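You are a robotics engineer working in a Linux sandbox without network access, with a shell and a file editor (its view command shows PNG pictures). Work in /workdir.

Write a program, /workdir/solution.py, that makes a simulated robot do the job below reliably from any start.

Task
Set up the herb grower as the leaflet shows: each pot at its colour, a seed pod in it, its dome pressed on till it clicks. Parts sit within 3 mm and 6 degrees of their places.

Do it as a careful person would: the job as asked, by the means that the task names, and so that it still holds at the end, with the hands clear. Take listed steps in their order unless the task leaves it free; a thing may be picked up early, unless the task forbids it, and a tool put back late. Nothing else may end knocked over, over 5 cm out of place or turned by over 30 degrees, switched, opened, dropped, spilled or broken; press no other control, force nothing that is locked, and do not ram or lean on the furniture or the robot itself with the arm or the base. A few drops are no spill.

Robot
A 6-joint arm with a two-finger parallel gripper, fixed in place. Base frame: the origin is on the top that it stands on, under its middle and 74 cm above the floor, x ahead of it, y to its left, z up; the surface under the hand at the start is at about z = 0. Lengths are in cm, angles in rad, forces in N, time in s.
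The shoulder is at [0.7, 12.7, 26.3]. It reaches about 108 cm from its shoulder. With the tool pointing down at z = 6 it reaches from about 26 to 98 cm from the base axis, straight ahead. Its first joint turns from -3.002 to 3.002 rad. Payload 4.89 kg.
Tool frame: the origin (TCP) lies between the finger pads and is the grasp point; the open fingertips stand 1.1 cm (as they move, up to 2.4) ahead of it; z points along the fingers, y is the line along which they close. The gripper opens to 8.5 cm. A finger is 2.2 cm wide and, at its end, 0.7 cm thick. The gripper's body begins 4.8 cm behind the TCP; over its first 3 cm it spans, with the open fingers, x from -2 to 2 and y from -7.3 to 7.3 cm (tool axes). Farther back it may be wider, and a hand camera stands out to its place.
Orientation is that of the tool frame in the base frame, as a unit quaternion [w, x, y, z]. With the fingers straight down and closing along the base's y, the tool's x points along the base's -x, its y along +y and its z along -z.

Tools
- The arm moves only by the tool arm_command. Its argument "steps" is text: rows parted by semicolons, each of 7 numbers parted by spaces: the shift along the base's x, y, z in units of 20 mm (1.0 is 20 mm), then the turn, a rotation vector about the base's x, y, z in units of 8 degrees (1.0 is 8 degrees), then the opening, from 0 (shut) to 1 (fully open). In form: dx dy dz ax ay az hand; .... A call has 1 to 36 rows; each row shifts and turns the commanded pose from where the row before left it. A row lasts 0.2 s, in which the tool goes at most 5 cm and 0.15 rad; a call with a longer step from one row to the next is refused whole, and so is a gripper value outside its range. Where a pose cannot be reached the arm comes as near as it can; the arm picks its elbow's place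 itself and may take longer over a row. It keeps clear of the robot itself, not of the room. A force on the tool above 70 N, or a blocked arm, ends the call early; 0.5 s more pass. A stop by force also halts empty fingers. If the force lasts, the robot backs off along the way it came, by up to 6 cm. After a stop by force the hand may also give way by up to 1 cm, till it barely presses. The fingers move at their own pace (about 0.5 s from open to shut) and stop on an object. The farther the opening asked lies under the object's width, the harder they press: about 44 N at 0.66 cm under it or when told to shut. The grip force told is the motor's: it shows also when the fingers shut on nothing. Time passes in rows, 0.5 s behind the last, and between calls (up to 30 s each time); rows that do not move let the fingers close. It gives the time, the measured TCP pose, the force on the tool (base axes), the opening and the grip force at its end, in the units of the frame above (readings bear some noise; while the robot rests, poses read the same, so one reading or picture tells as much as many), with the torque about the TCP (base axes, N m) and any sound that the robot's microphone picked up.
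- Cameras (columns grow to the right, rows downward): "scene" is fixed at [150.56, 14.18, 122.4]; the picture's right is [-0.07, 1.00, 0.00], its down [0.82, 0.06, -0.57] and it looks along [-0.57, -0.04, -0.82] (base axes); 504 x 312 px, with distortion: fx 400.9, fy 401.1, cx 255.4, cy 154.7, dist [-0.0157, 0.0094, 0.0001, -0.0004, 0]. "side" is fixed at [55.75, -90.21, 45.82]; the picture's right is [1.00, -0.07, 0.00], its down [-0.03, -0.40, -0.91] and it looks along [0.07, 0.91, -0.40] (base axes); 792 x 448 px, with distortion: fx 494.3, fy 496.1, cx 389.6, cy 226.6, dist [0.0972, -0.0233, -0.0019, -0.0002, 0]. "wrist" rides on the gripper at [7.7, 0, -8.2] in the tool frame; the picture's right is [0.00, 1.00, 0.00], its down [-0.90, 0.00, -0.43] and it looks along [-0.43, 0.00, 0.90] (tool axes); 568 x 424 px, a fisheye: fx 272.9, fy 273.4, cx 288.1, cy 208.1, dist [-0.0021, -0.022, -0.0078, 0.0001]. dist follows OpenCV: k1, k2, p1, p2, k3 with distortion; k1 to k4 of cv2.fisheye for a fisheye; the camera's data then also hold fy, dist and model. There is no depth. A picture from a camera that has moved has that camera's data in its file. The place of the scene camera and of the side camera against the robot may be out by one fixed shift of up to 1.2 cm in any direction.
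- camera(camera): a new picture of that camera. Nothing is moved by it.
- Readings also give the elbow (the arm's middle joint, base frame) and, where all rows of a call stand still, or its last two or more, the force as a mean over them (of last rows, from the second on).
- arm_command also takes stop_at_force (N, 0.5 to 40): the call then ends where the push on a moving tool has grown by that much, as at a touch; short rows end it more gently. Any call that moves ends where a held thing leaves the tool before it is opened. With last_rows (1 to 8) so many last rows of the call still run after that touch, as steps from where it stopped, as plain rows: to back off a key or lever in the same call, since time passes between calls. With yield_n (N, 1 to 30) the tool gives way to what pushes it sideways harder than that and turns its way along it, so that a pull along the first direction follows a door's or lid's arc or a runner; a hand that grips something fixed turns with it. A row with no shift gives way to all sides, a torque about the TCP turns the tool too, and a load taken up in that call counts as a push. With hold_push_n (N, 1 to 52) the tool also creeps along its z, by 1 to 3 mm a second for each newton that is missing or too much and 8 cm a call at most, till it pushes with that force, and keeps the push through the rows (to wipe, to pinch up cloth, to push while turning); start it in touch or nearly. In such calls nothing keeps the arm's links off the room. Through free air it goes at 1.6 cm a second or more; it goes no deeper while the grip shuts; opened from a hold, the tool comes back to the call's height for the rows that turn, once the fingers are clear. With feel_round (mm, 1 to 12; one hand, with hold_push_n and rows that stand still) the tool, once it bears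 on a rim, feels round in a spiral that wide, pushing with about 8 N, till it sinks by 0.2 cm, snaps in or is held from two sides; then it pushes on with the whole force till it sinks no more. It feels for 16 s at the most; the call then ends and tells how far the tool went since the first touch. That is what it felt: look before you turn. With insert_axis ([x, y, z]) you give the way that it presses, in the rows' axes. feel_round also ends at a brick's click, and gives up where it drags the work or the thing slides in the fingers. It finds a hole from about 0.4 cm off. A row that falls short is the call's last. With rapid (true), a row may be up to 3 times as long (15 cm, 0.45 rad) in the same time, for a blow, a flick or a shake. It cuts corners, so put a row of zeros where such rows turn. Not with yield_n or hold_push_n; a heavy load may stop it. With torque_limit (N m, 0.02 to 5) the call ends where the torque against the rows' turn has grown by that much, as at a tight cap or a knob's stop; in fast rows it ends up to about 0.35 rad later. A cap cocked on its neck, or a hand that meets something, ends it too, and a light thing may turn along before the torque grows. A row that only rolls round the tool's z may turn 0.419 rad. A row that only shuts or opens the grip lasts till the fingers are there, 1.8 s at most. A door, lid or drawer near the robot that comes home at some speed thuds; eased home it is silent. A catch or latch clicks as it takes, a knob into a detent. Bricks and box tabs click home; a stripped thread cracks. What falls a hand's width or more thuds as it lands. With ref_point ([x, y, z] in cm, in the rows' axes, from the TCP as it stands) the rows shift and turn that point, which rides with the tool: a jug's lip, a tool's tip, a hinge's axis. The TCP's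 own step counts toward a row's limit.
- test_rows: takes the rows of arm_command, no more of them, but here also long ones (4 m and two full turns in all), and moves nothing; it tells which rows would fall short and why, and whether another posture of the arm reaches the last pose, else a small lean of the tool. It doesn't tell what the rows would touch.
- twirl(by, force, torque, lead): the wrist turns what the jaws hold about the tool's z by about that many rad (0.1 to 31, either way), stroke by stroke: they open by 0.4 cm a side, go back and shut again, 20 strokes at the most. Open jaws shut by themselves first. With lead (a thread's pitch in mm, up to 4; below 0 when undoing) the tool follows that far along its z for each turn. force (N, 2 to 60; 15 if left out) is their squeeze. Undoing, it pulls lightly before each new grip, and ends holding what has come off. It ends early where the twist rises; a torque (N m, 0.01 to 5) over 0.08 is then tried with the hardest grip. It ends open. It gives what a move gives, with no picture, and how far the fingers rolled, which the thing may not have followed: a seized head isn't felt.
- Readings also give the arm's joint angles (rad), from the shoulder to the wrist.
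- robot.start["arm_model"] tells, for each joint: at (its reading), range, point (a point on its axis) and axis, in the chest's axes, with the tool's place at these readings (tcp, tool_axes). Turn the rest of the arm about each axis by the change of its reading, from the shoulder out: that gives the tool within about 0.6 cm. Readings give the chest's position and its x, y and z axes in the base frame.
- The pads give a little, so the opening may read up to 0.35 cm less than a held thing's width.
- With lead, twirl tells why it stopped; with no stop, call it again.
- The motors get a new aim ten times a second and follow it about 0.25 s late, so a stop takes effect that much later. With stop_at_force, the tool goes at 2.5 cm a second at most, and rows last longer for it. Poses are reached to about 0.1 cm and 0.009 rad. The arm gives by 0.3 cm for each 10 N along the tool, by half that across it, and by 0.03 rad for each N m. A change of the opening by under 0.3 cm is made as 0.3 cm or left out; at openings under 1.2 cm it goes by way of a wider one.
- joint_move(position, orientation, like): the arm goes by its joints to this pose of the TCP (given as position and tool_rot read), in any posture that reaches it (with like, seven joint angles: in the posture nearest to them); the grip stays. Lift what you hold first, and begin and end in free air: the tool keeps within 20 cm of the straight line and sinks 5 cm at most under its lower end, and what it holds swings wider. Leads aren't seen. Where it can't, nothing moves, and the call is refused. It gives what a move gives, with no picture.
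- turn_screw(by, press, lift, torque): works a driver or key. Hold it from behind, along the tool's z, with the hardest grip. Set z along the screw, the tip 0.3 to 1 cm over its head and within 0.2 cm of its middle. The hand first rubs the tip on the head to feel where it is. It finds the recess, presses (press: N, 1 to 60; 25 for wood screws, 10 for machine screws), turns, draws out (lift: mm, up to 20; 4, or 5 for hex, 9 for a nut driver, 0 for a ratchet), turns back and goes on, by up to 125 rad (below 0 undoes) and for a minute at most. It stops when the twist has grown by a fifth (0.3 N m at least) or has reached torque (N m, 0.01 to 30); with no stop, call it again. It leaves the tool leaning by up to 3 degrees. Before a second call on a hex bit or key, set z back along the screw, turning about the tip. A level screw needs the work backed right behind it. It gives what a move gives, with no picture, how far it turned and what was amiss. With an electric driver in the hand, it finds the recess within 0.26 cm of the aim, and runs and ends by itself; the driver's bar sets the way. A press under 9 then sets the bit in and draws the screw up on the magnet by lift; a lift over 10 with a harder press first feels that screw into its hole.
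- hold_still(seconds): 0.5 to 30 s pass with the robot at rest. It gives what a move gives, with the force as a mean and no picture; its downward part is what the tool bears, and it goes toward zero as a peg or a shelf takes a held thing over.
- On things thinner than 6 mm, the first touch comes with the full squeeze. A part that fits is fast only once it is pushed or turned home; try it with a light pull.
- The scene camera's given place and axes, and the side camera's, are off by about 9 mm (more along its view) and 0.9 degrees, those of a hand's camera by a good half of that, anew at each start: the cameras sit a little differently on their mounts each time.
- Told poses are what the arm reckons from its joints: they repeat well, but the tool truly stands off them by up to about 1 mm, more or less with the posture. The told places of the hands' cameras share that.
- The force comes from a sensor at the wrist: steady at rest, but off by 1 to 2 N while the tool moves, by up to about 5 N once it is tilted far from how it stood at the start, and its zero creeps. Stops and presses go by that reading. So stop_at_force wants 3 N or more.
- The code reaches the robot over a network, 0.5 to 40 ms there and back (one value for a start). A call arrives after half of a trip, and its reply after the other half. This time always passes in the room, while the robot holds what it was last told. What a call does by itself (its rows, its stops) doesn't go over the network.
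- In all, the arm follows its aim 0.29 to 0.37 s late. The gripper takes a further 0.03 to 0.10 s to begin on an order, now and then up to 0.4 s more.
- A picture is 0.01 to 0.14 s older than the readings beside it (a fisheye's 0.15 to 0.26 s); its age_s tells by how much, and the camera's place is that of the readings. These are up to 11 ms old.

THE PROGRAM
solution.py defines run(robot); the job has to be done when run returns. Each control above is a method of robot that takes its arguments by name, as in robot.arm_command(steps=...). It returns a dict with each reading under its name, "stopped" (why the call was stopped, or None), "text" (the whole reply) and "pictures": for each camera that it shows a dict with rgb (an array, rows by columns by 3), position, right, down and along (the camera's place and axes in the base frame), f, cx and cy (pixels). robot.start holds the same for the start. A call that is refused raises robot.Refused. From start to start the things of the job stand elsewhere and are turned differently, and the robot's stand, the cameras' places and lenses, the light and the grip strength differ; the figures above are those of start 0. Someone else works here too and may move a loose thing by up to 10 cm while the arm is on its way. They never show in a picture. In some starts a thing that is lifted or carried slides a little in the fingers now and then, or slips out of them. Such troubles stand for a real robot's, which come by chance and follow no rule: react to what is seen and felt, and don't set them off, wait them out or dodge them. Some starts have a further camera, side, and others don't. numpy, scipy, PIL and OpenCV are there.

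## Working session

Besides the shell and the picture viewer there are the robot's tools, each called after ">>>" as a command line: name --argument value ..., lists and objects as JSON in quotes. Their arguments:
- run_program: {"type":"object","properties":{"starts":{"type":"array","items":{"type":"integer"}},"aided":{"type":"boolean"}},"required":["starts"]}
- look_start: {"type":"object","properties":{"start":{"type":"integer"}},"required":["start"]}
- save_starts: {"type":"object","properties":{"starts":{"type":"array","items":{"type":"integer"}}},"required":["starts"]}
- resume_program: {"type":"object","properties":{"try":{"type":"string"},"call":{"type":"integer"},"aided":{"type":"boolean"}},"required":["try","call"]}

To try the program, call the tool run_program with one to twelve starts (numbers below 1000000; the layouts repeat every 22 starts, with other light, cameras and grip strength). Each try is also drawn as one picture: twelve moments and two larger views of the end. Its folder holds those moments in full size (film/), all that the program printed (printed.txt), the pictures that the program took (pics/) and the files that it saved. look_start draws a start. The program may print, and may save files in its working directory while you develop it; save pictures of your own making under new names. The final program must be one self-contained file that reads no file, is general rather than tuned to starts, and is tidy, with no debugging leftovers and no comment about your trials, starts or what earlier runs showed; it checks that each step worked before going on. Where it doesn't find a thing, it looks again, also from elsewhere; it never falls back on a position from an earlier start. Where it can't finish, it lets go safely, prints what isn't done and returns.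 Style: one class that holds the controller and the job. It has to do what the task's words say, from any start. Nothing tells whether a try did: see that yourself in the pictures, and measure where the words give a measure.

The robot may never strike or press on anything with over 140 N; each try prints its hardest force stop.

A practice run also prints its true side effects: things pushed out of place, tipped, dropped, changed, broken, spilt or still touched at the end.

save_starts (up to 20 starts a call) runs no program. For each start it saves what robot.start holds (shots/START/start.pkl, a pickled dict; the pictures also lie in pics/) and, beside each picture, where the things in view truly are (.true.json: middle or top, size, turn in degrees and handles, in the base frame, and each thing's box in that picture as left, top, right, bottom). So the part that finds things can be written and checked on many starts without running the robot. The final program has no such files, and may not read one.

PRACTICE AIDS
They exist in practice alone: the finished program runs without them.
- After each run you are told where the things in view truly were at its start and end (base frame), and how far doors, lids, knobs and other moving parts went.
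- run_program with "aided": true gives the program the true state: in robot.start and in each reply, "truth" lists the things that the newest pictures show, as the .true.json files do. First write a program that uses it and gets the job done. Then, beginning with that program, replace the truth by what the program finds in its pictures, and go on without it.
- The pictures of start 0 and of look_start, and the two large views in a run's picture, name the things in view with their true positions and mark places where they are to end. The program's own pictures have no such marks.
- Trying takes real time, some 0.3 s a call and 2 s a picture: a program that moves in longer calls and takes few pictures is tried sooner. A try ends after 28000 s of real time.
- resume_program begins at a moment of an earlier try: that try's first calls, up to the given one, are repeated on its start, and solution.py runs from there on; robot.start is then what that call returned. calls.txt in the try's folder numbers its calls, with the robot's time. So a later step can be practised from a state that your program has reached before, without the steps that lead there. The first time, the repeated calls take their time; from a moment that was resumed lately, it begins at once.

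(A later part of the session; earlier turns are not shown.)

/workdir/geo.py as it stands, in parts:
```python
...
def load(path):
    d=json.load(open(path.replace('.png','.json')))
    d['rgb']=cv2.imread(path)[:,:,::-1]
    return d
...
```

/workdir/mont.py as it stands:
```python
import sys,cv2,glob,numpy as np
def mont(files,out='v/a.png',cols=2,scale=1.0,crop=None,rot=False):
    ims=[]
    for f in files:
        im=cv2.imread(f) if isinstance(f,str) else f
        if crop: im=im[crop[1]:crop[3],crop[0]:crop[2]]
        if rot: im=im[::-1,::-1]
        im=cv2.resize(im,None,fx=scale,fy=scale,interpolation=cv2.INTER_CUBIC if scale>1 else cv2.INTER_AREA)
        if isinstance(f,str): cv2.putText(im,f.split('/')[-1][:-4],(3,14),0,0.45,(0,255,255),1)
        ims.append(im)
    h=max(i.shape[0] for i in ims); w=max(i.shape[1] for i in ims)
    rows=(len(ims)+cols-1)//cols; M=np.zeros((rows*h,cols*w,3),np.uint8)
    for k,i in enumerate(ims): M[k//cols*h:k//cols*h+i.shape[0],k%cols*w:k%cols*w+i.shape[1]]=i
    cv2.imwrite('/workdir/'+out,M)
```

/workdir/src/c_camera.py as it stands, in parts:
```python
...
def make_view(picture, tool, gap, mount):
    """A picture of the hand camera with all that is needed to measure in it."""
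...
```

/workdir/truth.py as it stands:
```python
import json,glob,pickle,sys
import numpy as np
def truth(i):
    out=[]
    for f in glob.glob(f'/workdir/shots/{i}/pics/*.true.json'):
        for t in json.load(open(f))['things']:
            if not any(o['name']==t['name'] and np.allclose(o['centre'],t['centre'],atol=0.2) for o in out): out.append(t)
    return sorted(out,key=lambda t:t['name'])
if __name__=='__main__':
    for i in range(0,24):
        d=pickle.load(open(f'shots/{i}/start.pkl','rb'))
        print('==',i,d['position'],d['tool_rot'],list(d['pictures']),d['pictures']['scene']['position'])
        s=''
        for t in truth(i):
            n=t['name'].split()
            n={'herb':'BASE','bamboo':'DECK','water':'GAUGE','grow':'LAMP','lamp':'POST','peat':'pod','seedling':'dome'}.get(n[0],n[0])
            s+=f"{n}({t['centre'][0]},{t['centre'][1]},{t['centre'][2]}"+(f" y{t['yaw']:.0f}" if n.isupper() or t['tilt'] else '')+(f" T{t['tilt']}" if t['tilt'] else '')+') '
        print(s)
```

>>> run_program --starts '[11,12,13,14,15,16,17,18,19,20,21]' --aided true

```text
start 11: the program ran to its end; ended at 58 s after 49 calls; force stops 0; side effects: none; picture: runs/010_start11/film.png
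truly, at the start (base frame, cm): herb grower base middle [48.8, 2.1, 3.5], turned 45.0 degrees; bamboo deck middle [82.6, 10.0, 2.0], turned 140.0 degrees; water gauge middle [85.0, 33.7, 5.4], turned -130.0 degrees; green net pot middle [39.6, -22.2, 3.4], turned -132.0 degrees; peat seed pod middle [34.0, -28.6, 3.5], turned -132.0 degrees; purple net pot middle [56.0, -34.1, 3.4], turned 35.0 degrees; peat seed pod middle [48.7, -38.8, 3.5], turned 15.0 degrees; yellow net pot middle [37.0, -14.7, 3.4], turned 59.0 degrees; peat seed pod middle [25.8, -21.4, 3.5], turned -112.0 degrees; red net pot middle [45.6, -27.6, 3.4], turned -132.0 degrees; peat seed pod middle [42.3, -35.1, 3.5], turned 96.0 degrees; lamp post middle [99.2, 21.8, 2.4], turned 50.0 degrees; grow lamp middle [90.1, 18.8, 3.4], turned -40.0 degrees; seedling dome middle [28.3, -34.9, 2.5], turned -132.0 degrees; seedling dome middle [34.0, -57.4, 1.7], turned -133.0 degrees; seedling dome middle [22.3, -29.6, 2.5], turned -132.0 degrees
truly, at the end (base frame, cm): herb grower base middle [48.8, 2.1, 3.5], turned 45.0 degrees; bamboo deck middle [82.6, 10.0, 2.0], turned 140.0 degrees; water gauge middle [85.0, 33.7, 5.4], turned -130.0 degrees; green net pot middle [39.6, -22.2, 3.4], turned -132.0 degrees; peat seed pod middle [34.0, -28.6, 3.5], turned -132.0 degrees; purple net pot middle [56.0, -34.1, 3.4], turned 35.0 degrees; peat seed pod middle [48.7, -38.8, 3.5], turned 15.0 degrees; yellow net pot middle [37.0, -14.7, 3.4], turned 59.0 degrees; peat seed pod middle [25.8, -21.4, 3.5], turned -112.0 degrees; red net pot middle [45.6, -27.6, 3.4], turned -132.0 degrees; peat seed pod middle [42.3, -35.1, 3.5], turned 96.0 degrees; lamp post middle [99.2, 21.8, 2.4], turned 50.0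 degrees; grow lamp middle [90.1, 18.8, 3.4], turned -40.0 degrees; seedling dome middle [28.3, -34.9, 2.5], turned -132.0 degrees; seedling dome middle [34.0, -57.4, 1.7], turned -133.0 degrees; seedling dome middle [22.3, -29.6, 2.5], turned -132.0 degrees

start 12: the program ran to its end; ended at 61 s after 49 calls; force stops 0; side effects: none; picture: runs/010_start12/film.png
truly, at the start (base frame, cm): herb grower base middle [49.0, -0.1, 3.5], turned 42.0 degrees; bamboo deck middle [79.6, 11.4, 2.0], turned 133.0 degrees; water gauge middle [84.8, 34.7, 5.4], turned -137.0 degrees; green net pot middle [40.3, -23.8, 3.4], turned 27.0 degrees; peat seed pod middle [36.3, -30.8, 3.5], turned 87.0 degrees; purple net pot middle [62.4, -23.5, 2.6], turned 95.0 degrees; peat seed pod middle [46.3, -39.9, 3.5], turned -135.0 degrees; yellow net pot middle [35.4, -17.0, 3.4], turned -135.0 degrees; peat seed pod middle [27.0, -21.5, 3.5], turned -175.0 degrees; red net pot middle [49.1, -31.2, 3.4], turned -41.0 degrees; peat seed pod middle [40.7, -34.3, 3.5], turned -135.0 degrees; lamp post middle [97.4, 21.2, 2.4], turned 43.0 degrees; grow lamp middle [88.0, 19.3, 3.4], turned -47.0 degrees; seedling dome middle [29.0, -34.6, 2.5], turned -135.0 degrees; seedling dome middle [45.5, -50.3, 2.1], turned 85.0 degrees; seedling dome middle [23.3, -29.0, 2.5], turned -135.0 degrees
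truly, at the end (base frame, cm): herb grower base middle [49.0, -0.1, 3.5], turned 42.0 degrees; bamboo deck middle [79.6, 11.4, 2.0], turned 133.0 degrees; water gauge middle [84.8, 34.7, 5.4], turned -137.0 degrees; green net pot middle [40.3, -23.8, 3.4], turned 27.0 degrees; peat seed pod middle [36.3, -30.8, 3.5], turned 87.0 degrees; purple net pot middle [62.4, -23.5, 2.6], turned 95.0 degrees; peat seed pod middle [46.3, -39.9, 3.5], turned -135.0 degrees; yellow net pot middle [35.4, -17.0, 3.4], turned -135.0 degrees; peat seed pod middle [27.0, -21.5, 3.5], turned -175.0 degrees; red net pot middle [49.1, -31.2, 3.4], turned -41.0 degrees; peat seed pod middle [40.7, -34.3, 3.5], turned -135.0 degrees; lamp post middle [97.4, 21.2, 2.4], turned 43.0 degrees; grow lamp middle [88.0, 19.3, 3.4], turned -47.0 degrees; seedling dome middle [29.0, -34.6, 2.5], turned -135.0 degrees; seedling dome middle [45.5, -50.3, 2.1], turned 85.0 degrees; seedling dome middle [23.3, -29.0, 2.5], turned -135.0 degrees

start 13: the program ran to its end; ended at 59 s after 49 calls; force stops 0; side effects: none; picture: runs/010_start13/film.png
truly, at the start (base frame, cm): herb grower base middle [48.7, 0.9, 3.5], turned 45.0 degrees; bamboo deck middle [80.7, 16.1, 2.0], turned 119.0 degrees; water gauge middle [91.5, 37.4, 5.4], turned -151.0 degrees; green net pot middle [41.0, -22.6, 3.4], turned -135.0 degrees; peat seed pod middle [35.0, -28.6, 3.5], turned -135.0 degrees; purple net pot middle [54.9, -23.5, 2.6], turned -53.0 degrees; peat seed pod middle [48.4, -46.9, 2.7], turned -29.0 degrees; yellow net pot middle [35.4, -17.0, 3.4], turned -135.0 degrees; peat seed pod middle [24.8, -16.4, 1.4], turned -131.0 degrees; red net pot middle [47.9,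 -34.7, 3.4], turned -123.0 degrees; peat seed pod middle [38.5, -33.5, 3.5], turned 90.0 degrees; lamp post middle [100.4, 21.1, 2.4], turned 29.0 degrees; grow lamp middle [90.8, 21.6, 3.4], turned -61.0 degrees; seedling dome middle [29.0, -34.6, 2.5], turned -135.0 degrees; seedling dome middle [31.6, -50.0, 1.7], turned 149.0 degrees; seedling dome middle [23.9, -28.3, 2.5], turned -56.0 degrees
truly, at the end (base frame, cm): herb grower base middle [48.7, 0.9, 3.5], turned 45.0 degrees; bamboo deck middle [80.7, 16.1, 2.0], turned 119.0 degrees; water gauge middle [91.5, 37.4, 5.4], turned -151.0 degrees; green net pot middle [41.0, -22.6, 3.4], turned -135.0 degrees; peat seed pod middle [35.0, -28.6, 3.5], turned -135.0 degrees; purple net pot middle [54.9, -23.5, 2.6], turned -53.0 degrees; peat seed pod middle [48.4, -46.9, 2.7], turned -29.0 degrees; yellow net pot middle [35.4, -17.0, 3.4], turned -135.0 degrees; peat seed pod middle [24.8, -16.4, 1.4], turned -131.0 degrees; red net pot middle [47.9, -34.7, 3.4], turned -123.0 degrees; peat seed pod middle [38.5, -33.5, 3.5], turned 90.0 degrees; lamp post middle [100.4, 21.1, 2.4], turned 29.0 degrees; grow lamp middle [90.8, 21.6, 3.4], turned -61.0 degrees; seedling dome middle [29.0, -34.6, 2.5], turned -135.0 degrees; seedling dome middle [31.6, -50.0, 1.7], turned 149.0 degrees; seedling dome middle [23.9, -28.3, 2.5], turned -56.0 degrees

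start 14: the program ran to its end; ended at 57 s after 49 calls; force stops 0; side effects: none; picture: runs/010_start14/film.png
truly, at the start (base frame, cm): herb grower base middle [47.9, -1.9, 3.5], turned 40.0 degrees; bamboo deck middle [77.9, 9.3, 2.0], turned 130.0 degrees; water gauge middle [84.4, 32.2, 5.4], turned -140.0 degrees; green net pot middle [36.0, -27.2, 3.4], turned -133.0 degrees; peat seed pod middle [29.0, -30.6, 3.5], turned -155.0 degrees; purple net pot middle [49.5, -35.7, 3.4], turned -13.0 degrees; peat seed pod middle [45.4, -42.1, 3.5], turned 7.0 degrees; yellow net pot middle [32.0, -15.2, 3.4], turned -174.0 degrees; peat seed pod middle [22.1, -23.1, 3.5], turned 74.0 degrees; red net pot middle [42.3, -31.8, 3.4], turned -139.0 degrees; peat seed pod middle [34.5, -34.8, 3.5], turned 146.0 degrees; lamp post middle [96.2, 18.0, 2.4], turned 40.0 degrees; grow lamp middle [86.8, 16.7, 3.4], turned -50.0 degrees; seedling dome middle [24.2, -37.0, 2.5], turned -139.0 degrees; seedling dome middle [38.5, -48.9, 2.5], turned -107.0 degrees; seedling dome middle [16.3, -27.4, 2.5], turned 169.0 degrees
truly, at the end (base frame, cm): herb grower base middle [47.9, -1.9, 3.5], turned 40.0 degrees; bamboo deck middle [77.9, 9.3, 2.0], turned 130.0 degrees; water gauge middle [84.4, 32.2, 5.4], turned -140.0 degrees; green net pot middle [36.0, -27.2, 3.4], turned -133.0 degrees; peat seed pod middle [29.0, -30.6, 3.5], turned -155.0 degrees; purple net pot middle [49.5, -35.7, 3.4], turned -13.0 degrees; peat seed pod middle [45.4, -42.1, 3.5], turned 7.0 degrees; yellow net pot middle [32.0, -15.2, 3.4], turned -174.0 degrees; peat seed pod middle [22.1, -23.1, 3.5], turned 74.0 degrees; red net pot middle [42.3, -31.8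, 3.4], turned -139.0 degrees; peat seed pod middle [34.5, -34.8, 3.5], turned 146.0 degrees; lamp post middle [96.2, 18.0, 2.4], turned 40.0 degrees; grow lamp middle [86.8, 16.7, 3.4], turned -50.0 degrees; seedling dome middle [24.2, -37.0, 2.5], turned -139.0 degrees; seedling dome middle [38.5, -48.9, 2.5], turned -107.0 degrees; seedling dome middle [16.3, -27.4, 2.5], turned 169.0 degrees

start 15: the program ran to its end; ended at 60 s after 49 calls; force stops 0; side effects: none; picture: runs/010_start15/film.png
truly, at the start (base frame, cm): herb grower base middle [54.1, 4.8, 3.5], turned 41.0 degrees; bamboo deck middle [82.4, 14.2, 2.0], turned 131.0 degrees; water gauge middle [88.5, 37.3, 5.4], turned -139.0 degrees; green net pot middle [44.5, -19.1, 3.4], turned -135.0 degrees; peat seed pod middle [35.4, -25.0, 3.5], turned -58.0 degrees; purple net pot middle [53.9, -17.0, 2.6], turned -27.0 degrees; peat seed pod middle [59.0, -38.8, 2.7], turned -94.0 degrees; yellow net pot middle [38.9, -13.4, 3.4], turned -135.0 degrees; peat seed pod middle [32.9, -19.4, 3.5], turned -135.0 degrees; red net pot middle [50.2, -24.7, 3.4], turned -135.0 degrees; peat seed pod middle [42.9, -33.9, 3.5], turned 11.0 degrees; lamp post middle [100.5, 23.3, 2.4], turned 41.0 degrees; grow lamp middle [91.1, 21.7, 3.4], turned -49.0 degrees; seedling dome middle [32.5, -31.1, 2.5], turned -135.0 degrees; seedling dome middle [42.9, -45.7, 2.5], turned 75.0 degrees; seedling dome middle [26.9, -25.5, 2.5], turned -135.0 degrees
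truly, at the end (base frame, cm): herb grower base middle [54.1, 4.8, 3.5], turned 41.0 degrees; bamboo deck middle [82.4, 14.2, 2.0], turned 131.0 degrees; water gauge middle [88.5, 37.3, 5.4], turned -139.0 degrees; green net pot middle [44.5, -19.1, 3.4], turned -135.0 degrees; peat seed pod middle [35.4, -25.0, 3.5], turned -58.0 degrees; purple net pot middle [53.9, -17.0, 2.6], turned -27.0 degrees; peat seed pod middle [59.0, -38.8, 2.7], turned -94.0 degrees; yellow net pot middle [38.9, -13.4, 3.4], turned -135.0 degrees; peat seed pod middle [32.9, -19.4, 3.5], turned -135.0 degrees; red net pot middle [50.2, -24.7, 3.4], turned -135.0 degrees; peat seed pod middle [42.9, -33.9, 3.5], turned 11.0 degrees; lamp post middle [100.5, 23.3, 2.4], turned 41.0 degrees; grow lamp middle [91.1, 21.7, 3.4], turned -49.0 degrees; seedling dome middle [32.5, -31.1, 2.5], turned -135.0 degrees; seedling dome middle [42.9, -45.7, 2.5], turned 75.0 degrees; seedling dome middle [26.9, -25.5, 2.5], turned -135.0 degrees

start 16: the program ran to its end; ended at 58 s after 49 calls; force stops 0; side effects: none; picture: runs/010_start16/film.png
truly, at the start (base frame, cm): herb grower base middle [48.9, 3.2, 3.5], turned -30.0 degrees; bamboo deck middle [74.6, 11.2, 2.0], turned 129.0 degrees; water gauge middle [81.4, 34.1, 5.4], turned -141.0 degrees; green net pot middle [40.4, -21.7, 3.4], turned -134.0 degrees; peat seed pod middle [34.2, -30.0, 3.5], turned -95.0 degrees; purple net pot middle [53.2, -29.6, 3.4], turned -144.0 degrees; peat seed pod middle [48.9, -46.8, 2.7], turned 159.0 degrees; yellow net pot middle [35.5, -12.1, 3.4], turned 7.0 degrees; peat seed pod middle [25.9, -19.9, 3.5], turned 27.0 degrees; red net pot middle [47.1, -25.8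, 3.4], turned 135.0 degrees; peat seed pod middle [41.0, -37.0, 3.5], turned 145.0 degrees; lamp post middle [93.1, 19.7, 2.4], turned 39.0 degrees; grow lamp middle [83.6, 18.4, 3.4], turned -51.0 degrees; seedling dome middle [28.7, -34.0, 2.5], turned -134.0 degrees; seedling dome middle [39.2, -49.5, 2.5], turned -179.0 degrees; seedling dome middle [22.9, -28.5, 2.5], turned -134.0 degrees
truly, at the end (base frame, cm): herb grower base middle [48.9, 3.2, 3.5], turned -30.0 degrees; bamboo deck middle [74.6, 11.2, 2.0], turned 129.0 degrees; water gauge middle [81.4, 34.1, 5.4], turned -141.0 degrees; green net pot middle [40.4, -21.7, 3.4], turned -134.0 degrees; peat seed pod middle [34.2, -30.0, 3.5], turned -95.0 degrees; purple net pot middle [53.2, -29.6, 3.4], turned -144.0 degrees; peat seed pod middle [48.9, -46.8, 2.7], turned 159.0 degrees; yellow net pot middle [35.5, -12.1, 3.4], turned 7.0 degrees; peat seed pod middle [25.9, -19.9, 3.5], turned 27.0 degrees; red net pot middle [47.1, -25.8, 3.4], turned 135.0 degrees; peat seed pod middle [41.0, -37.0, 3.5], turned 145.0 degrees; lamp post middle [93.1, 19.7, 2.4], turned 39.0 degrees; grow lamp middle [83.6, 18.4, 3.4], turned -51.0 degrees; seedling dome middle [28.7, -34.0, 2.5], turned -134.0 degrees; seedling dome middle [39.2, -49.5, 2.5], turned -179.0 degrees; seedling dome middle [22.9, -28.5, 2.5], turned -134.0 degrees

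start 17: the program ran to its end; ended at 55 s after 49 calls; force stops 0; side effects: none; picture: runs/010_start17/film.png
truly, at the start (base frame, cm): herb grower base middle [56.3, 7.6, 3.5], turned 41.0 degrees; bamboo deck middle [88.8, 21.7, 2.0], turned 141.0 degrees; water gauge middle [90.9, 45.5, 5.4], turned -129.0 degrees; green net pot middle [48.7, -14.1, 3.4], turned -39.0 degrees; peat seed pod middle [42.1, -21.6, 3.5], turned -135.0 degrees; purple net pot middle [66.0, -17.0, 2.6], turned 66.0 degrees; peat seed pod middle [57.8, -36.9, 2.7], turned 42.0 degrees; yellow net pot middle [42.4, -9.9, 3.4], turned -135.0 degrees; peat seed pod middle [29.6, -11.8, 1.4], turned -117.0 degrees; red net pot middle [53.7, -21.2, 3.4], turned -135.0 degrees; peat seed pod middle [48.4, -24.9, 3.5], turned -177.0 degrees; lamp post middle [105.1, 33.7, 2.4], turned 51.0 degrees; grow lamp middle [96.1, 30.6, 3.4], turned -39.0 degrees; seedling dome middle [36.1, -27.6, 2.5], turned -135.0 degrees; seedling dome middle [51.8, -40.7, 2.5], turned 88.0 degrees; seedling dome middle [27.4, -21.8, 2.5], turned 101.0 degrees
truly, at the end (base frame, cm): herb grower base middle [56.3, 7.6, 3.5], turned 41.0 degrees; bamboo deck middle [88.8, 21.7, 2.0], turned 141.0 degrees; water gauge middle [90.9, 45.5, 5.4], turned -129.0 degrees; green net pot middle [48.7, -14.1, 3.4], turned -39.0 degrees; peat seed pod middle [42.1, -21.6, 3.5], turned -135.0 degrees; purple net pot middle [66.0, -17.0, 2.6], turned 66.0 degrees; peat seed pod middle [57.8, -36.9, 2.7], turned 42.0 degrees; yellow net pot middle [42.4, -9.9, 3.4], turned -135.0 degrees; peat seed pod middle [29.6, -11.8, 1.4], turned -117.0 degrees; red net pot middle [53.7, -21.2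, 3.4], turned -135.0 degrees; peat seed pod middle [48.4, -24.9, 3.5], turned -177.0 degrees; lamp post middle [105.1, 33.7, 2.4], turned 51.0 degrees; grow lamp middle [96.1, 30.6, 3.4], turned -39.0 degrees; seedling dome middle [36.1, -27.6, 2.5], turned -135.0 degrees; seedling dome middle [51.8, -40.7, 2.5], turned 88.0 degrees; seedling dome middle [27.4, -21.8, 2.5], turned 101.0 degrees

start 18: the program ran to its end; ended at 61 s after 49 calls; force stops 0; side effects: none; picture: runs/010_start18/film.png
truly, at the start (base frame, cm): herb grower base middle [55.3, 8.9, 3.5], turned 47.0 degrees; bamboo deck middle [86.0, 20.4, 2.0], turned 122.0 degrees; water gauge middle [95.5, 42.3, 5.4], turned -148.0 degrees; green net pot middle [48.1, -15.5, 3.4], turned -135.0 degrees; peat seed pod middle [42.1, -21.6, 3.5], turned -135.0 degrees; purple net pot middle [69.9, -13.0, 2.6], turned -16.0 degrees; peat seed pod middle [56.9, -38.5, 2.7], turned -169.0 degrees; yellow net pot middle [42.4, -9.9, 3.4], turned -135.0 degrees; peat seed pod middle [36.8, -13.9, 3.5], turned 8.0 degrees; red net pot middle [52.9, -22.5, 3.4], turned 141.0 degrees; peat seed pod middle [47.7, -27.2, 3.5], turned -135.0 degrees; lamp post middle [105.3, 26.7, 2.4], turned 32.0 degrees; grow lamp middle [95.8, 26.6, 3.4], turned -58.0 degrees; seedling dome middle [36.1, -27.6, 2.5], turned -135.0 degrees; seedling dome middle [50.0, -41.8, 2.5], turned -15.0 degrees; seedling dome middle [29.9, -18.9, 2.5], turned 135.0 degrees
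truly, at the end (base frame, cm): herb grower base middle [55.3, 8.9, 3.5], turned 47.0 degrees; bamboo deck middle [86.0, 20.4, 2.0], turned 122.0 degrees; water gauge middle [95.5, 42.3, 5.4], turned -148.0 degrees; green net pot middle [48.1, -15.5, 3.4], turned -135.0 degrees; peat seed pod middle [42.1, -21.6, 3.5], turned -135.0 degrees; purple net pot middle [69.9, -13.0, 2.6], turned -16.0 degrees; peat seed pod middle [56.9, -38.5, 2.7], turned -169.0 degrees; yellow net pot middle [42.4, -9.9, 3.4], turned -135.0 degrees; peat seed pod middle [36.8, -13.9, 3.5], turned 8.0 degrees; red net pot middle [52.9, -22.5, 3.4], turned 141.0 degrees; peat seed pod middle [47.7, -27.2, 3.5], turned -135.0 degrees; lamp post middle [105.3, 26.7, 2.4], turned 32.0 degrees; grow lamp middle [95.8, 26.6, 3.4], turned -58.0 degrees; seedling dome middle [36.1, -27.6, 2.5], turned -135.0 degrees; seedling dome middle [50.0, -41.8, 2.5], turned -15.0 degrees; seedling dome middle [29.9, -18.9, 2.5], turned 135.0 degrees

start 19: the program ran to its end; ended at 59 s after 49 calls; force stops 0; side effects: none; picture: runs/010_start19/film.png
truly, at the start (base frame, cm): herb grower base middle [57.7, 7.9, 3.5], turned 50.0 degrees; bamboo deck middle [89.6, 19.7, 2.0], turned 138.0 degrees; water gauge middle [92.8, 43.4, 5.4], turned -132.0 degrees; green net pot middle [47.4, -15.0, 3.4], turned -136.0 degrees; peat seed pod middle [41.2, -20.9, 3.5], turned -136.0 degrees; purple net pot middle [66.5, -21.1, 2.6], turned -48.0 degrees; peat seed pod middle [53.7, -34.9, 3.5], turned 162.0 degrees; yellow net pot middle [44.7, -8.3, 3.4], turned -61.0 degrees; peat seed pod middle [32.9, -5.9, 1.4], turned 38.0 degrees; red net pot middle [54.6, -20.5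, 3.4], turned 79.0 degrees; peat seed pod middle [43.5, -25.9, 3.5], turned 10.0 degrees; lamp post middle [106.5, 31.0, 2.4], turned 48.0 degrees; grow lamp middle [97.3, 28.3, 3.4], turned -42.0 degrees; seedling dome middle [35.1, -26.8, 2.5], turned -136.0 degrees; seedling dome middle [47.4, -44.0, 2.3], turned 135.0 degrees; seedling dome middle [29.6, -21.0, 2.5], turned -136.0 degrees
truly, at the end (base frame, cm): herb grower base middle [57.7, 7.9, 3.5], turned 50.0 degrees; bamboo deck middle [89.6, 19.7, 2.0], turned 138.0 degrees; water gauge middle [92.8, 43.4, 5.4], turned -132.0 degrees; green net pot middle [47.4, -15.0, 3.4], turned -136.0 degrees; peat seed pod middle [41.2, -20.9, 3.5], turned -136.0 degrees; purple net pot middle [66.5, -21.1, 2.6], turned -48.0 degrees; peat seed pod middle [53.7, -34.9, 3.5], turned 162.0 degrees; yellow net pot middle [44.7, -8.3, 3.4], turned -61.0 degrees; peat seed pod middle [32.9, -5.9, 1.4], turned 38.0 degrees; red net pot middle [54.6, -20.5, 3.4], turned 79.0 degrees; peat seed pod middle [43.5, -25.9, 3.5], turned 10.0 degrees; lamp post middle [106.5, 31.0, 2.4], turned 48.0 degrees; grow lamp middle [97.3, 28.3, 3.4], turned -42.0 degrees; seedling dome middle [35.1, -26.8, 2.5], turned -136.0 degrees; seedling dome middle [47.4, -44.0, 2.3], turned 135.0 degrees; seedling dome middle [29.6, -21.0, 2.5], turned -136.0 degrees

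start 20: the program ran to its end; ended at 60 s after 49 calls; force stops 0; side effects: none; picture: runs/010_start20/film.png
truly, at the start (base frame, cm): herb grower base middle [55.3, 8.6, 3.5], turned 44.0 degrees; bamboo deck middle [87.0, 19.0, 2.0], turned 143.0 degrees; water gauge middle [88.0, 42.8, 5.4], turned -127.0 degrees; green net pot middle [48.1, -15.6, 3.4], turned -135.0 degrees; peat seed pod middle [42.1, -21.6, 3.5], turned -135.0 degrees; purple net pot middle [59.4, -29.4, 3.4], turned -173.0 degrees; peat seed pod middle [53.6, -34.5, 3.5], turned 156.0 degrees; yellow net pot middle [42.9, -6.5, 3.4], turned -145.0 degrees; peat seed pod middle [36.4, -15.9, 3.5], turned -135.0 degrees; red net pot middle [53.7, -21.2, 3.4], turned -135.0 degrees; peat seed pod middle [47.7, -27.2, 3.5], turned -135.0 degrees; lamp post middle [102.8, 31.7, 2.4], turned 53.0 degrees; grow lamp middle [93.9, 28.2, 3.4], turned -37.0 degrees; seedling dome middle [36.1, -27.6, 2.5], turned -135.0 degrees; seedling dome middle [33.7, -41.1, 1.7], turned 33.0 degrees; seedling dome middle [30.4, -21.9, 2.5], turned -135.0 degrees
truly, at the end (base frame, cm): herb grower base middle [55.3, 8.6, 3.5], turned 44.0 degrees; bamboo deck middle [87.0, 19.0, 2.0], turned 143.0 degrees; water gauge middle [88.0, 42.8, 5.4], turned -127.0 degrees; green net pot middle [48.1, -15.6, 3.4], turned -135.0 degrees; peat seed pod middle [42.1, -21.6, 3.5], turned -135.0 degrees; purple net pot middle [59.4, -29.4, 3.4], turned -173.0 degrees; peat seed pod middle [53.6, -34.5, 3.5], turned 156.0 degrees; yellow net pot middle [42.9, -6.5, 3.4], turned -145.0 degrees; peat seed pod middle [36.4, -15.9, 3.5], turned -135.0 degrees; red net pot middle [53.7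, -21.2, 3.4], turned -135.0 degrees; peat seed pod middle [47.7, -27.2, 3.5], turned -135.0 degrees; lamp post middle [102.8, 31.7, 2.4], turned 53.0 degrees; grow lamp middle [93.9, 28.2, 3.4], turned -37.0 degrees; seedling dome middle [36.1, -27.6, 2.5], turned -135.0 degrees; seedling dome middle [33.7, -41.1, 1.7], turned 33.0 degrees; seedling dome middle [30.4, -21.9, 2.5], turned -135.0 degrees

start 21: the program ran to its end; ended at 59 s after 49 calls; force stops 0; side effects: none; picture: runs/010_start21/film.png
truly, at the start (base frame, cm): herb grower base middle [50.1, 0.9, 3.5], turned 41.0 degrees; bamboo deck middle [80.9, 12.7, 2.0], turned 134.0 degrees; water gauge middle [85.7, 36.1, 5.4], turned -136.0 degrees; green net pot middle [45.6, -25.4, 3.4], turned 167.0 degrees; peat seed pod middle [32.3, -27.9, 3.5], turned 83.0 degrees; purple net pot middle [66.1, -22.8, 2.6], turned -22.0 degrees; peat seed pod middle [55.5, -41.6, 2.7], turned -88.0 degrees; yellow net pot middle [35.4, -17.0, 3.4], turned -135.0 degrees; peat seed pod middle [29.9, -20.7, 3.5], turned -50.0 degrees; red net pot middle [49.2, -34.6, 3.4], turned -149.0 degrees; peat seed pod middle [39.5, -33.7, 3.5], turned 110.0 degrees; lamp post middle [98.5, 22.8, 2.4], turned 44.0 degrees; grow lamp middle [89.2, 20.7, 3.4], turned -46.0 degrees; seedling dome middle [30.3, -34.9, 2.5], turned 122.0 degrees; seedling dome middle [41.5, -52.5, 2.2], turned -172.0 degrees; seedling dome middle [21.8, -30.3, 2.5], turned 117.0 degrees
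truly, at the end (base frame, cm): herb grower base middle [50.1, 0.9, 3.5], turned 41.0 degrees; bamboo deck middle [80.9, 12.7, 2.0], turned 134.0 degrees; water gauge middle [85.7, 36.1, 5.4], turned -136.0 degrees; green net pot middle [45.6, -25.4, 3.4], turned 167.0 degrees; peat seed pod middle [32.3, -27.9, 3.5], turned 83.0 degrees; purple net pot middle [66.1, -22.8, 2.6], turned -22.0 degrees; peat seed pod middle [55.5, -41.6, 2.7], turned -88.0 degrees; yellow net pot middle [35.4, -17.0, 3.4], turned -135.0 degrees; peat seed pod middle [29.9, -20.7, 3.5], turned -50.0 degrees; red net pot middle [49.2, -34.6, 3.4], turned -149.0 degrees; peat seed pod middle [39.5, -33.7, 3.5], turned 110.0 degrees; lamp post middle [98.5, 22.8, 2.4], turned 44.0 degrees; grow lamp middle [89.2, 20.7, 3.4], turned -46.0 degrees; seedling dome middle [30.3, -34.9, 2.5], turned 122.0 degrees; seedling dome middle [41.5, -52.5, 2.2], turned -172.0 degrees; seedling dome middle [21.8, -30.3, 2.5], turned 117.0 degrees
```

```bash
cd /workdir && cat > data.py <<'EOF'
import pickle,glob
from measure import *
from truth import truth
def survey(i,mount=np.eye(4)):
    d=glob.glob(f'/workdir/runs/009_start{i}/survey.pkl')+glob.glob(f'/workdir/runs/010_start{i}/survey.pkl')
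    return [make_view(o['pic'],o['tool'],o['gap'],mount) for o in pickle.load(open(d[0],'rb'))]
EOF
python3 -c "
from data import *
S=[survey(i) for i in range(22)]
mont([s[4].rgb[20:270,110:460,::-1].copy() for s in S[:20]],'v/a.png',5,0.9)
mont([s[8].rgb[40:290,150:500,::-1].copy() for s in S[:20]],'v/b.png',5,0.9)
"
```

```text
(no output)
```

View /workdir/v/a.png

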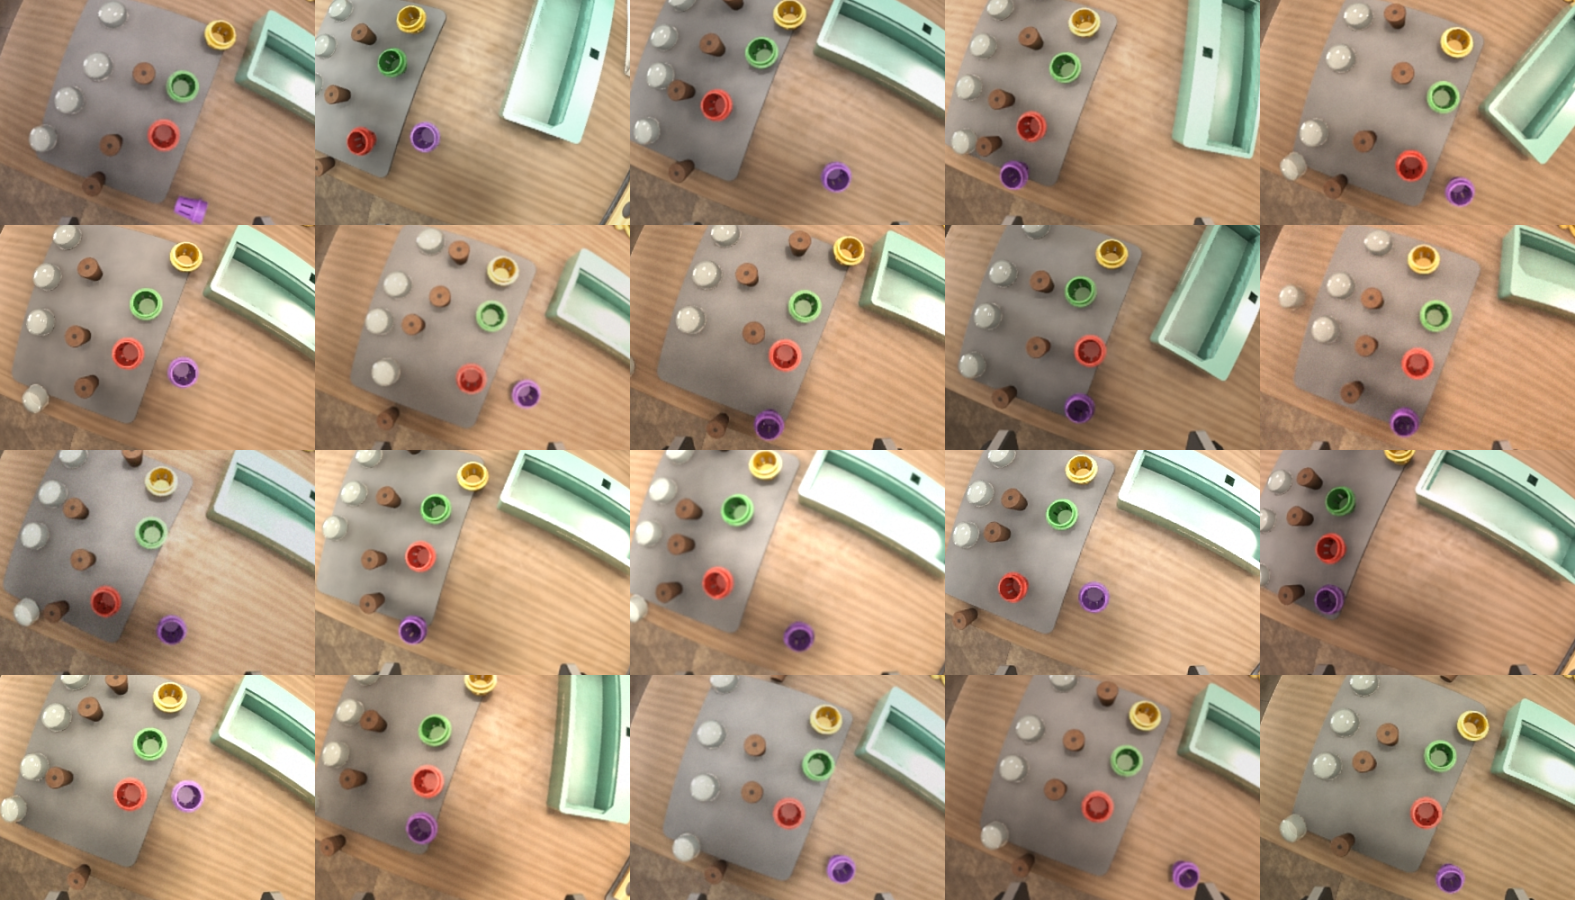

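View /workdir/v/b.png

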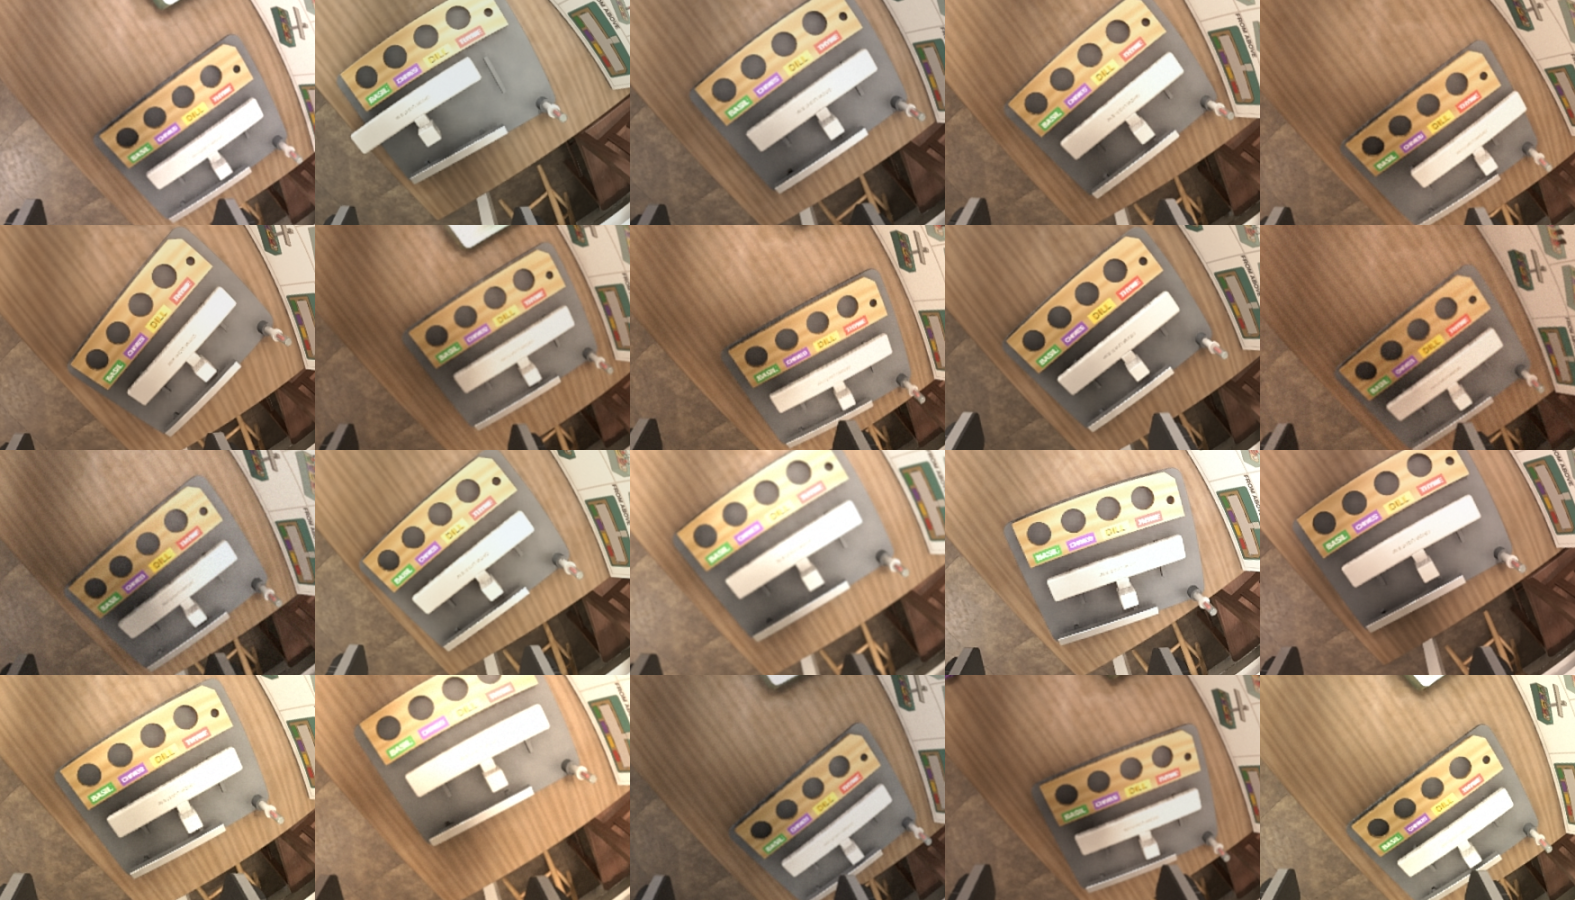

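```bash
cd /workdir && ls -la && ls src
```

```text
total 108
drwxr-xr-x  8 agent agent  4096 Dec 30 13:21 .
drwxr-xr-x 22 root  root   4096 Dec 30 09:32 ..
-rw-r--r--  1 agent agent  1802 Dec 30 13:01 ba.py
-rw-r--r--  1 agent agent   302 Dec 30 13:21 data.py
-rw-r--r--  1 agent agent  1033 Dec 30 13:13 ex1.py
-rw-r--r--  1 agent agent  2362 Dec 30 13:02 exbase.py
-rw-r--r--  1 agent agent  1486 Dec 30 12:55 geo.py
-rw-r--r--  1 agent agent   840 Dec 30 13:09 m2.py
-rw-r--r--  1 agent agent  2234 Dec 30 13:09 m3.py
-rw-r--r--  1 agent agent  4861 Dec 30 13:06 measure.py
-rw-r--r--  1 agent agent   773 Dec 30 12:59 mont.py
-rw-r--r--  1 agent agent   256 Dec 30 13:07 mount2.npy
drwxr-xr-x  2 agent agent  4096 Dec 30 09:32 pics
drwxr-xr-x 30 agent agent  4096 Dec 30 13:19 runs
drwxr-xr-x 42 agent agent  4096 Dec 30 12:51 shots
-rw-r--r--  1 agent agent 23619 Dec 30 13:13 solution.py
drwxr-xr-x  2 agent agent  4096 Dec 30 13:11 src
drwxr-xr-x  3 agent agent  4096 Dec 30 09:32 start0
-rw-r--r--  1 agent agent   966 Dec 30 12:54 truth.py
drwxr-xr-x  2 agent agent  4096 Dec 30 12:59 v
a_geometry.py
c_camera.py
e_arm.py
```

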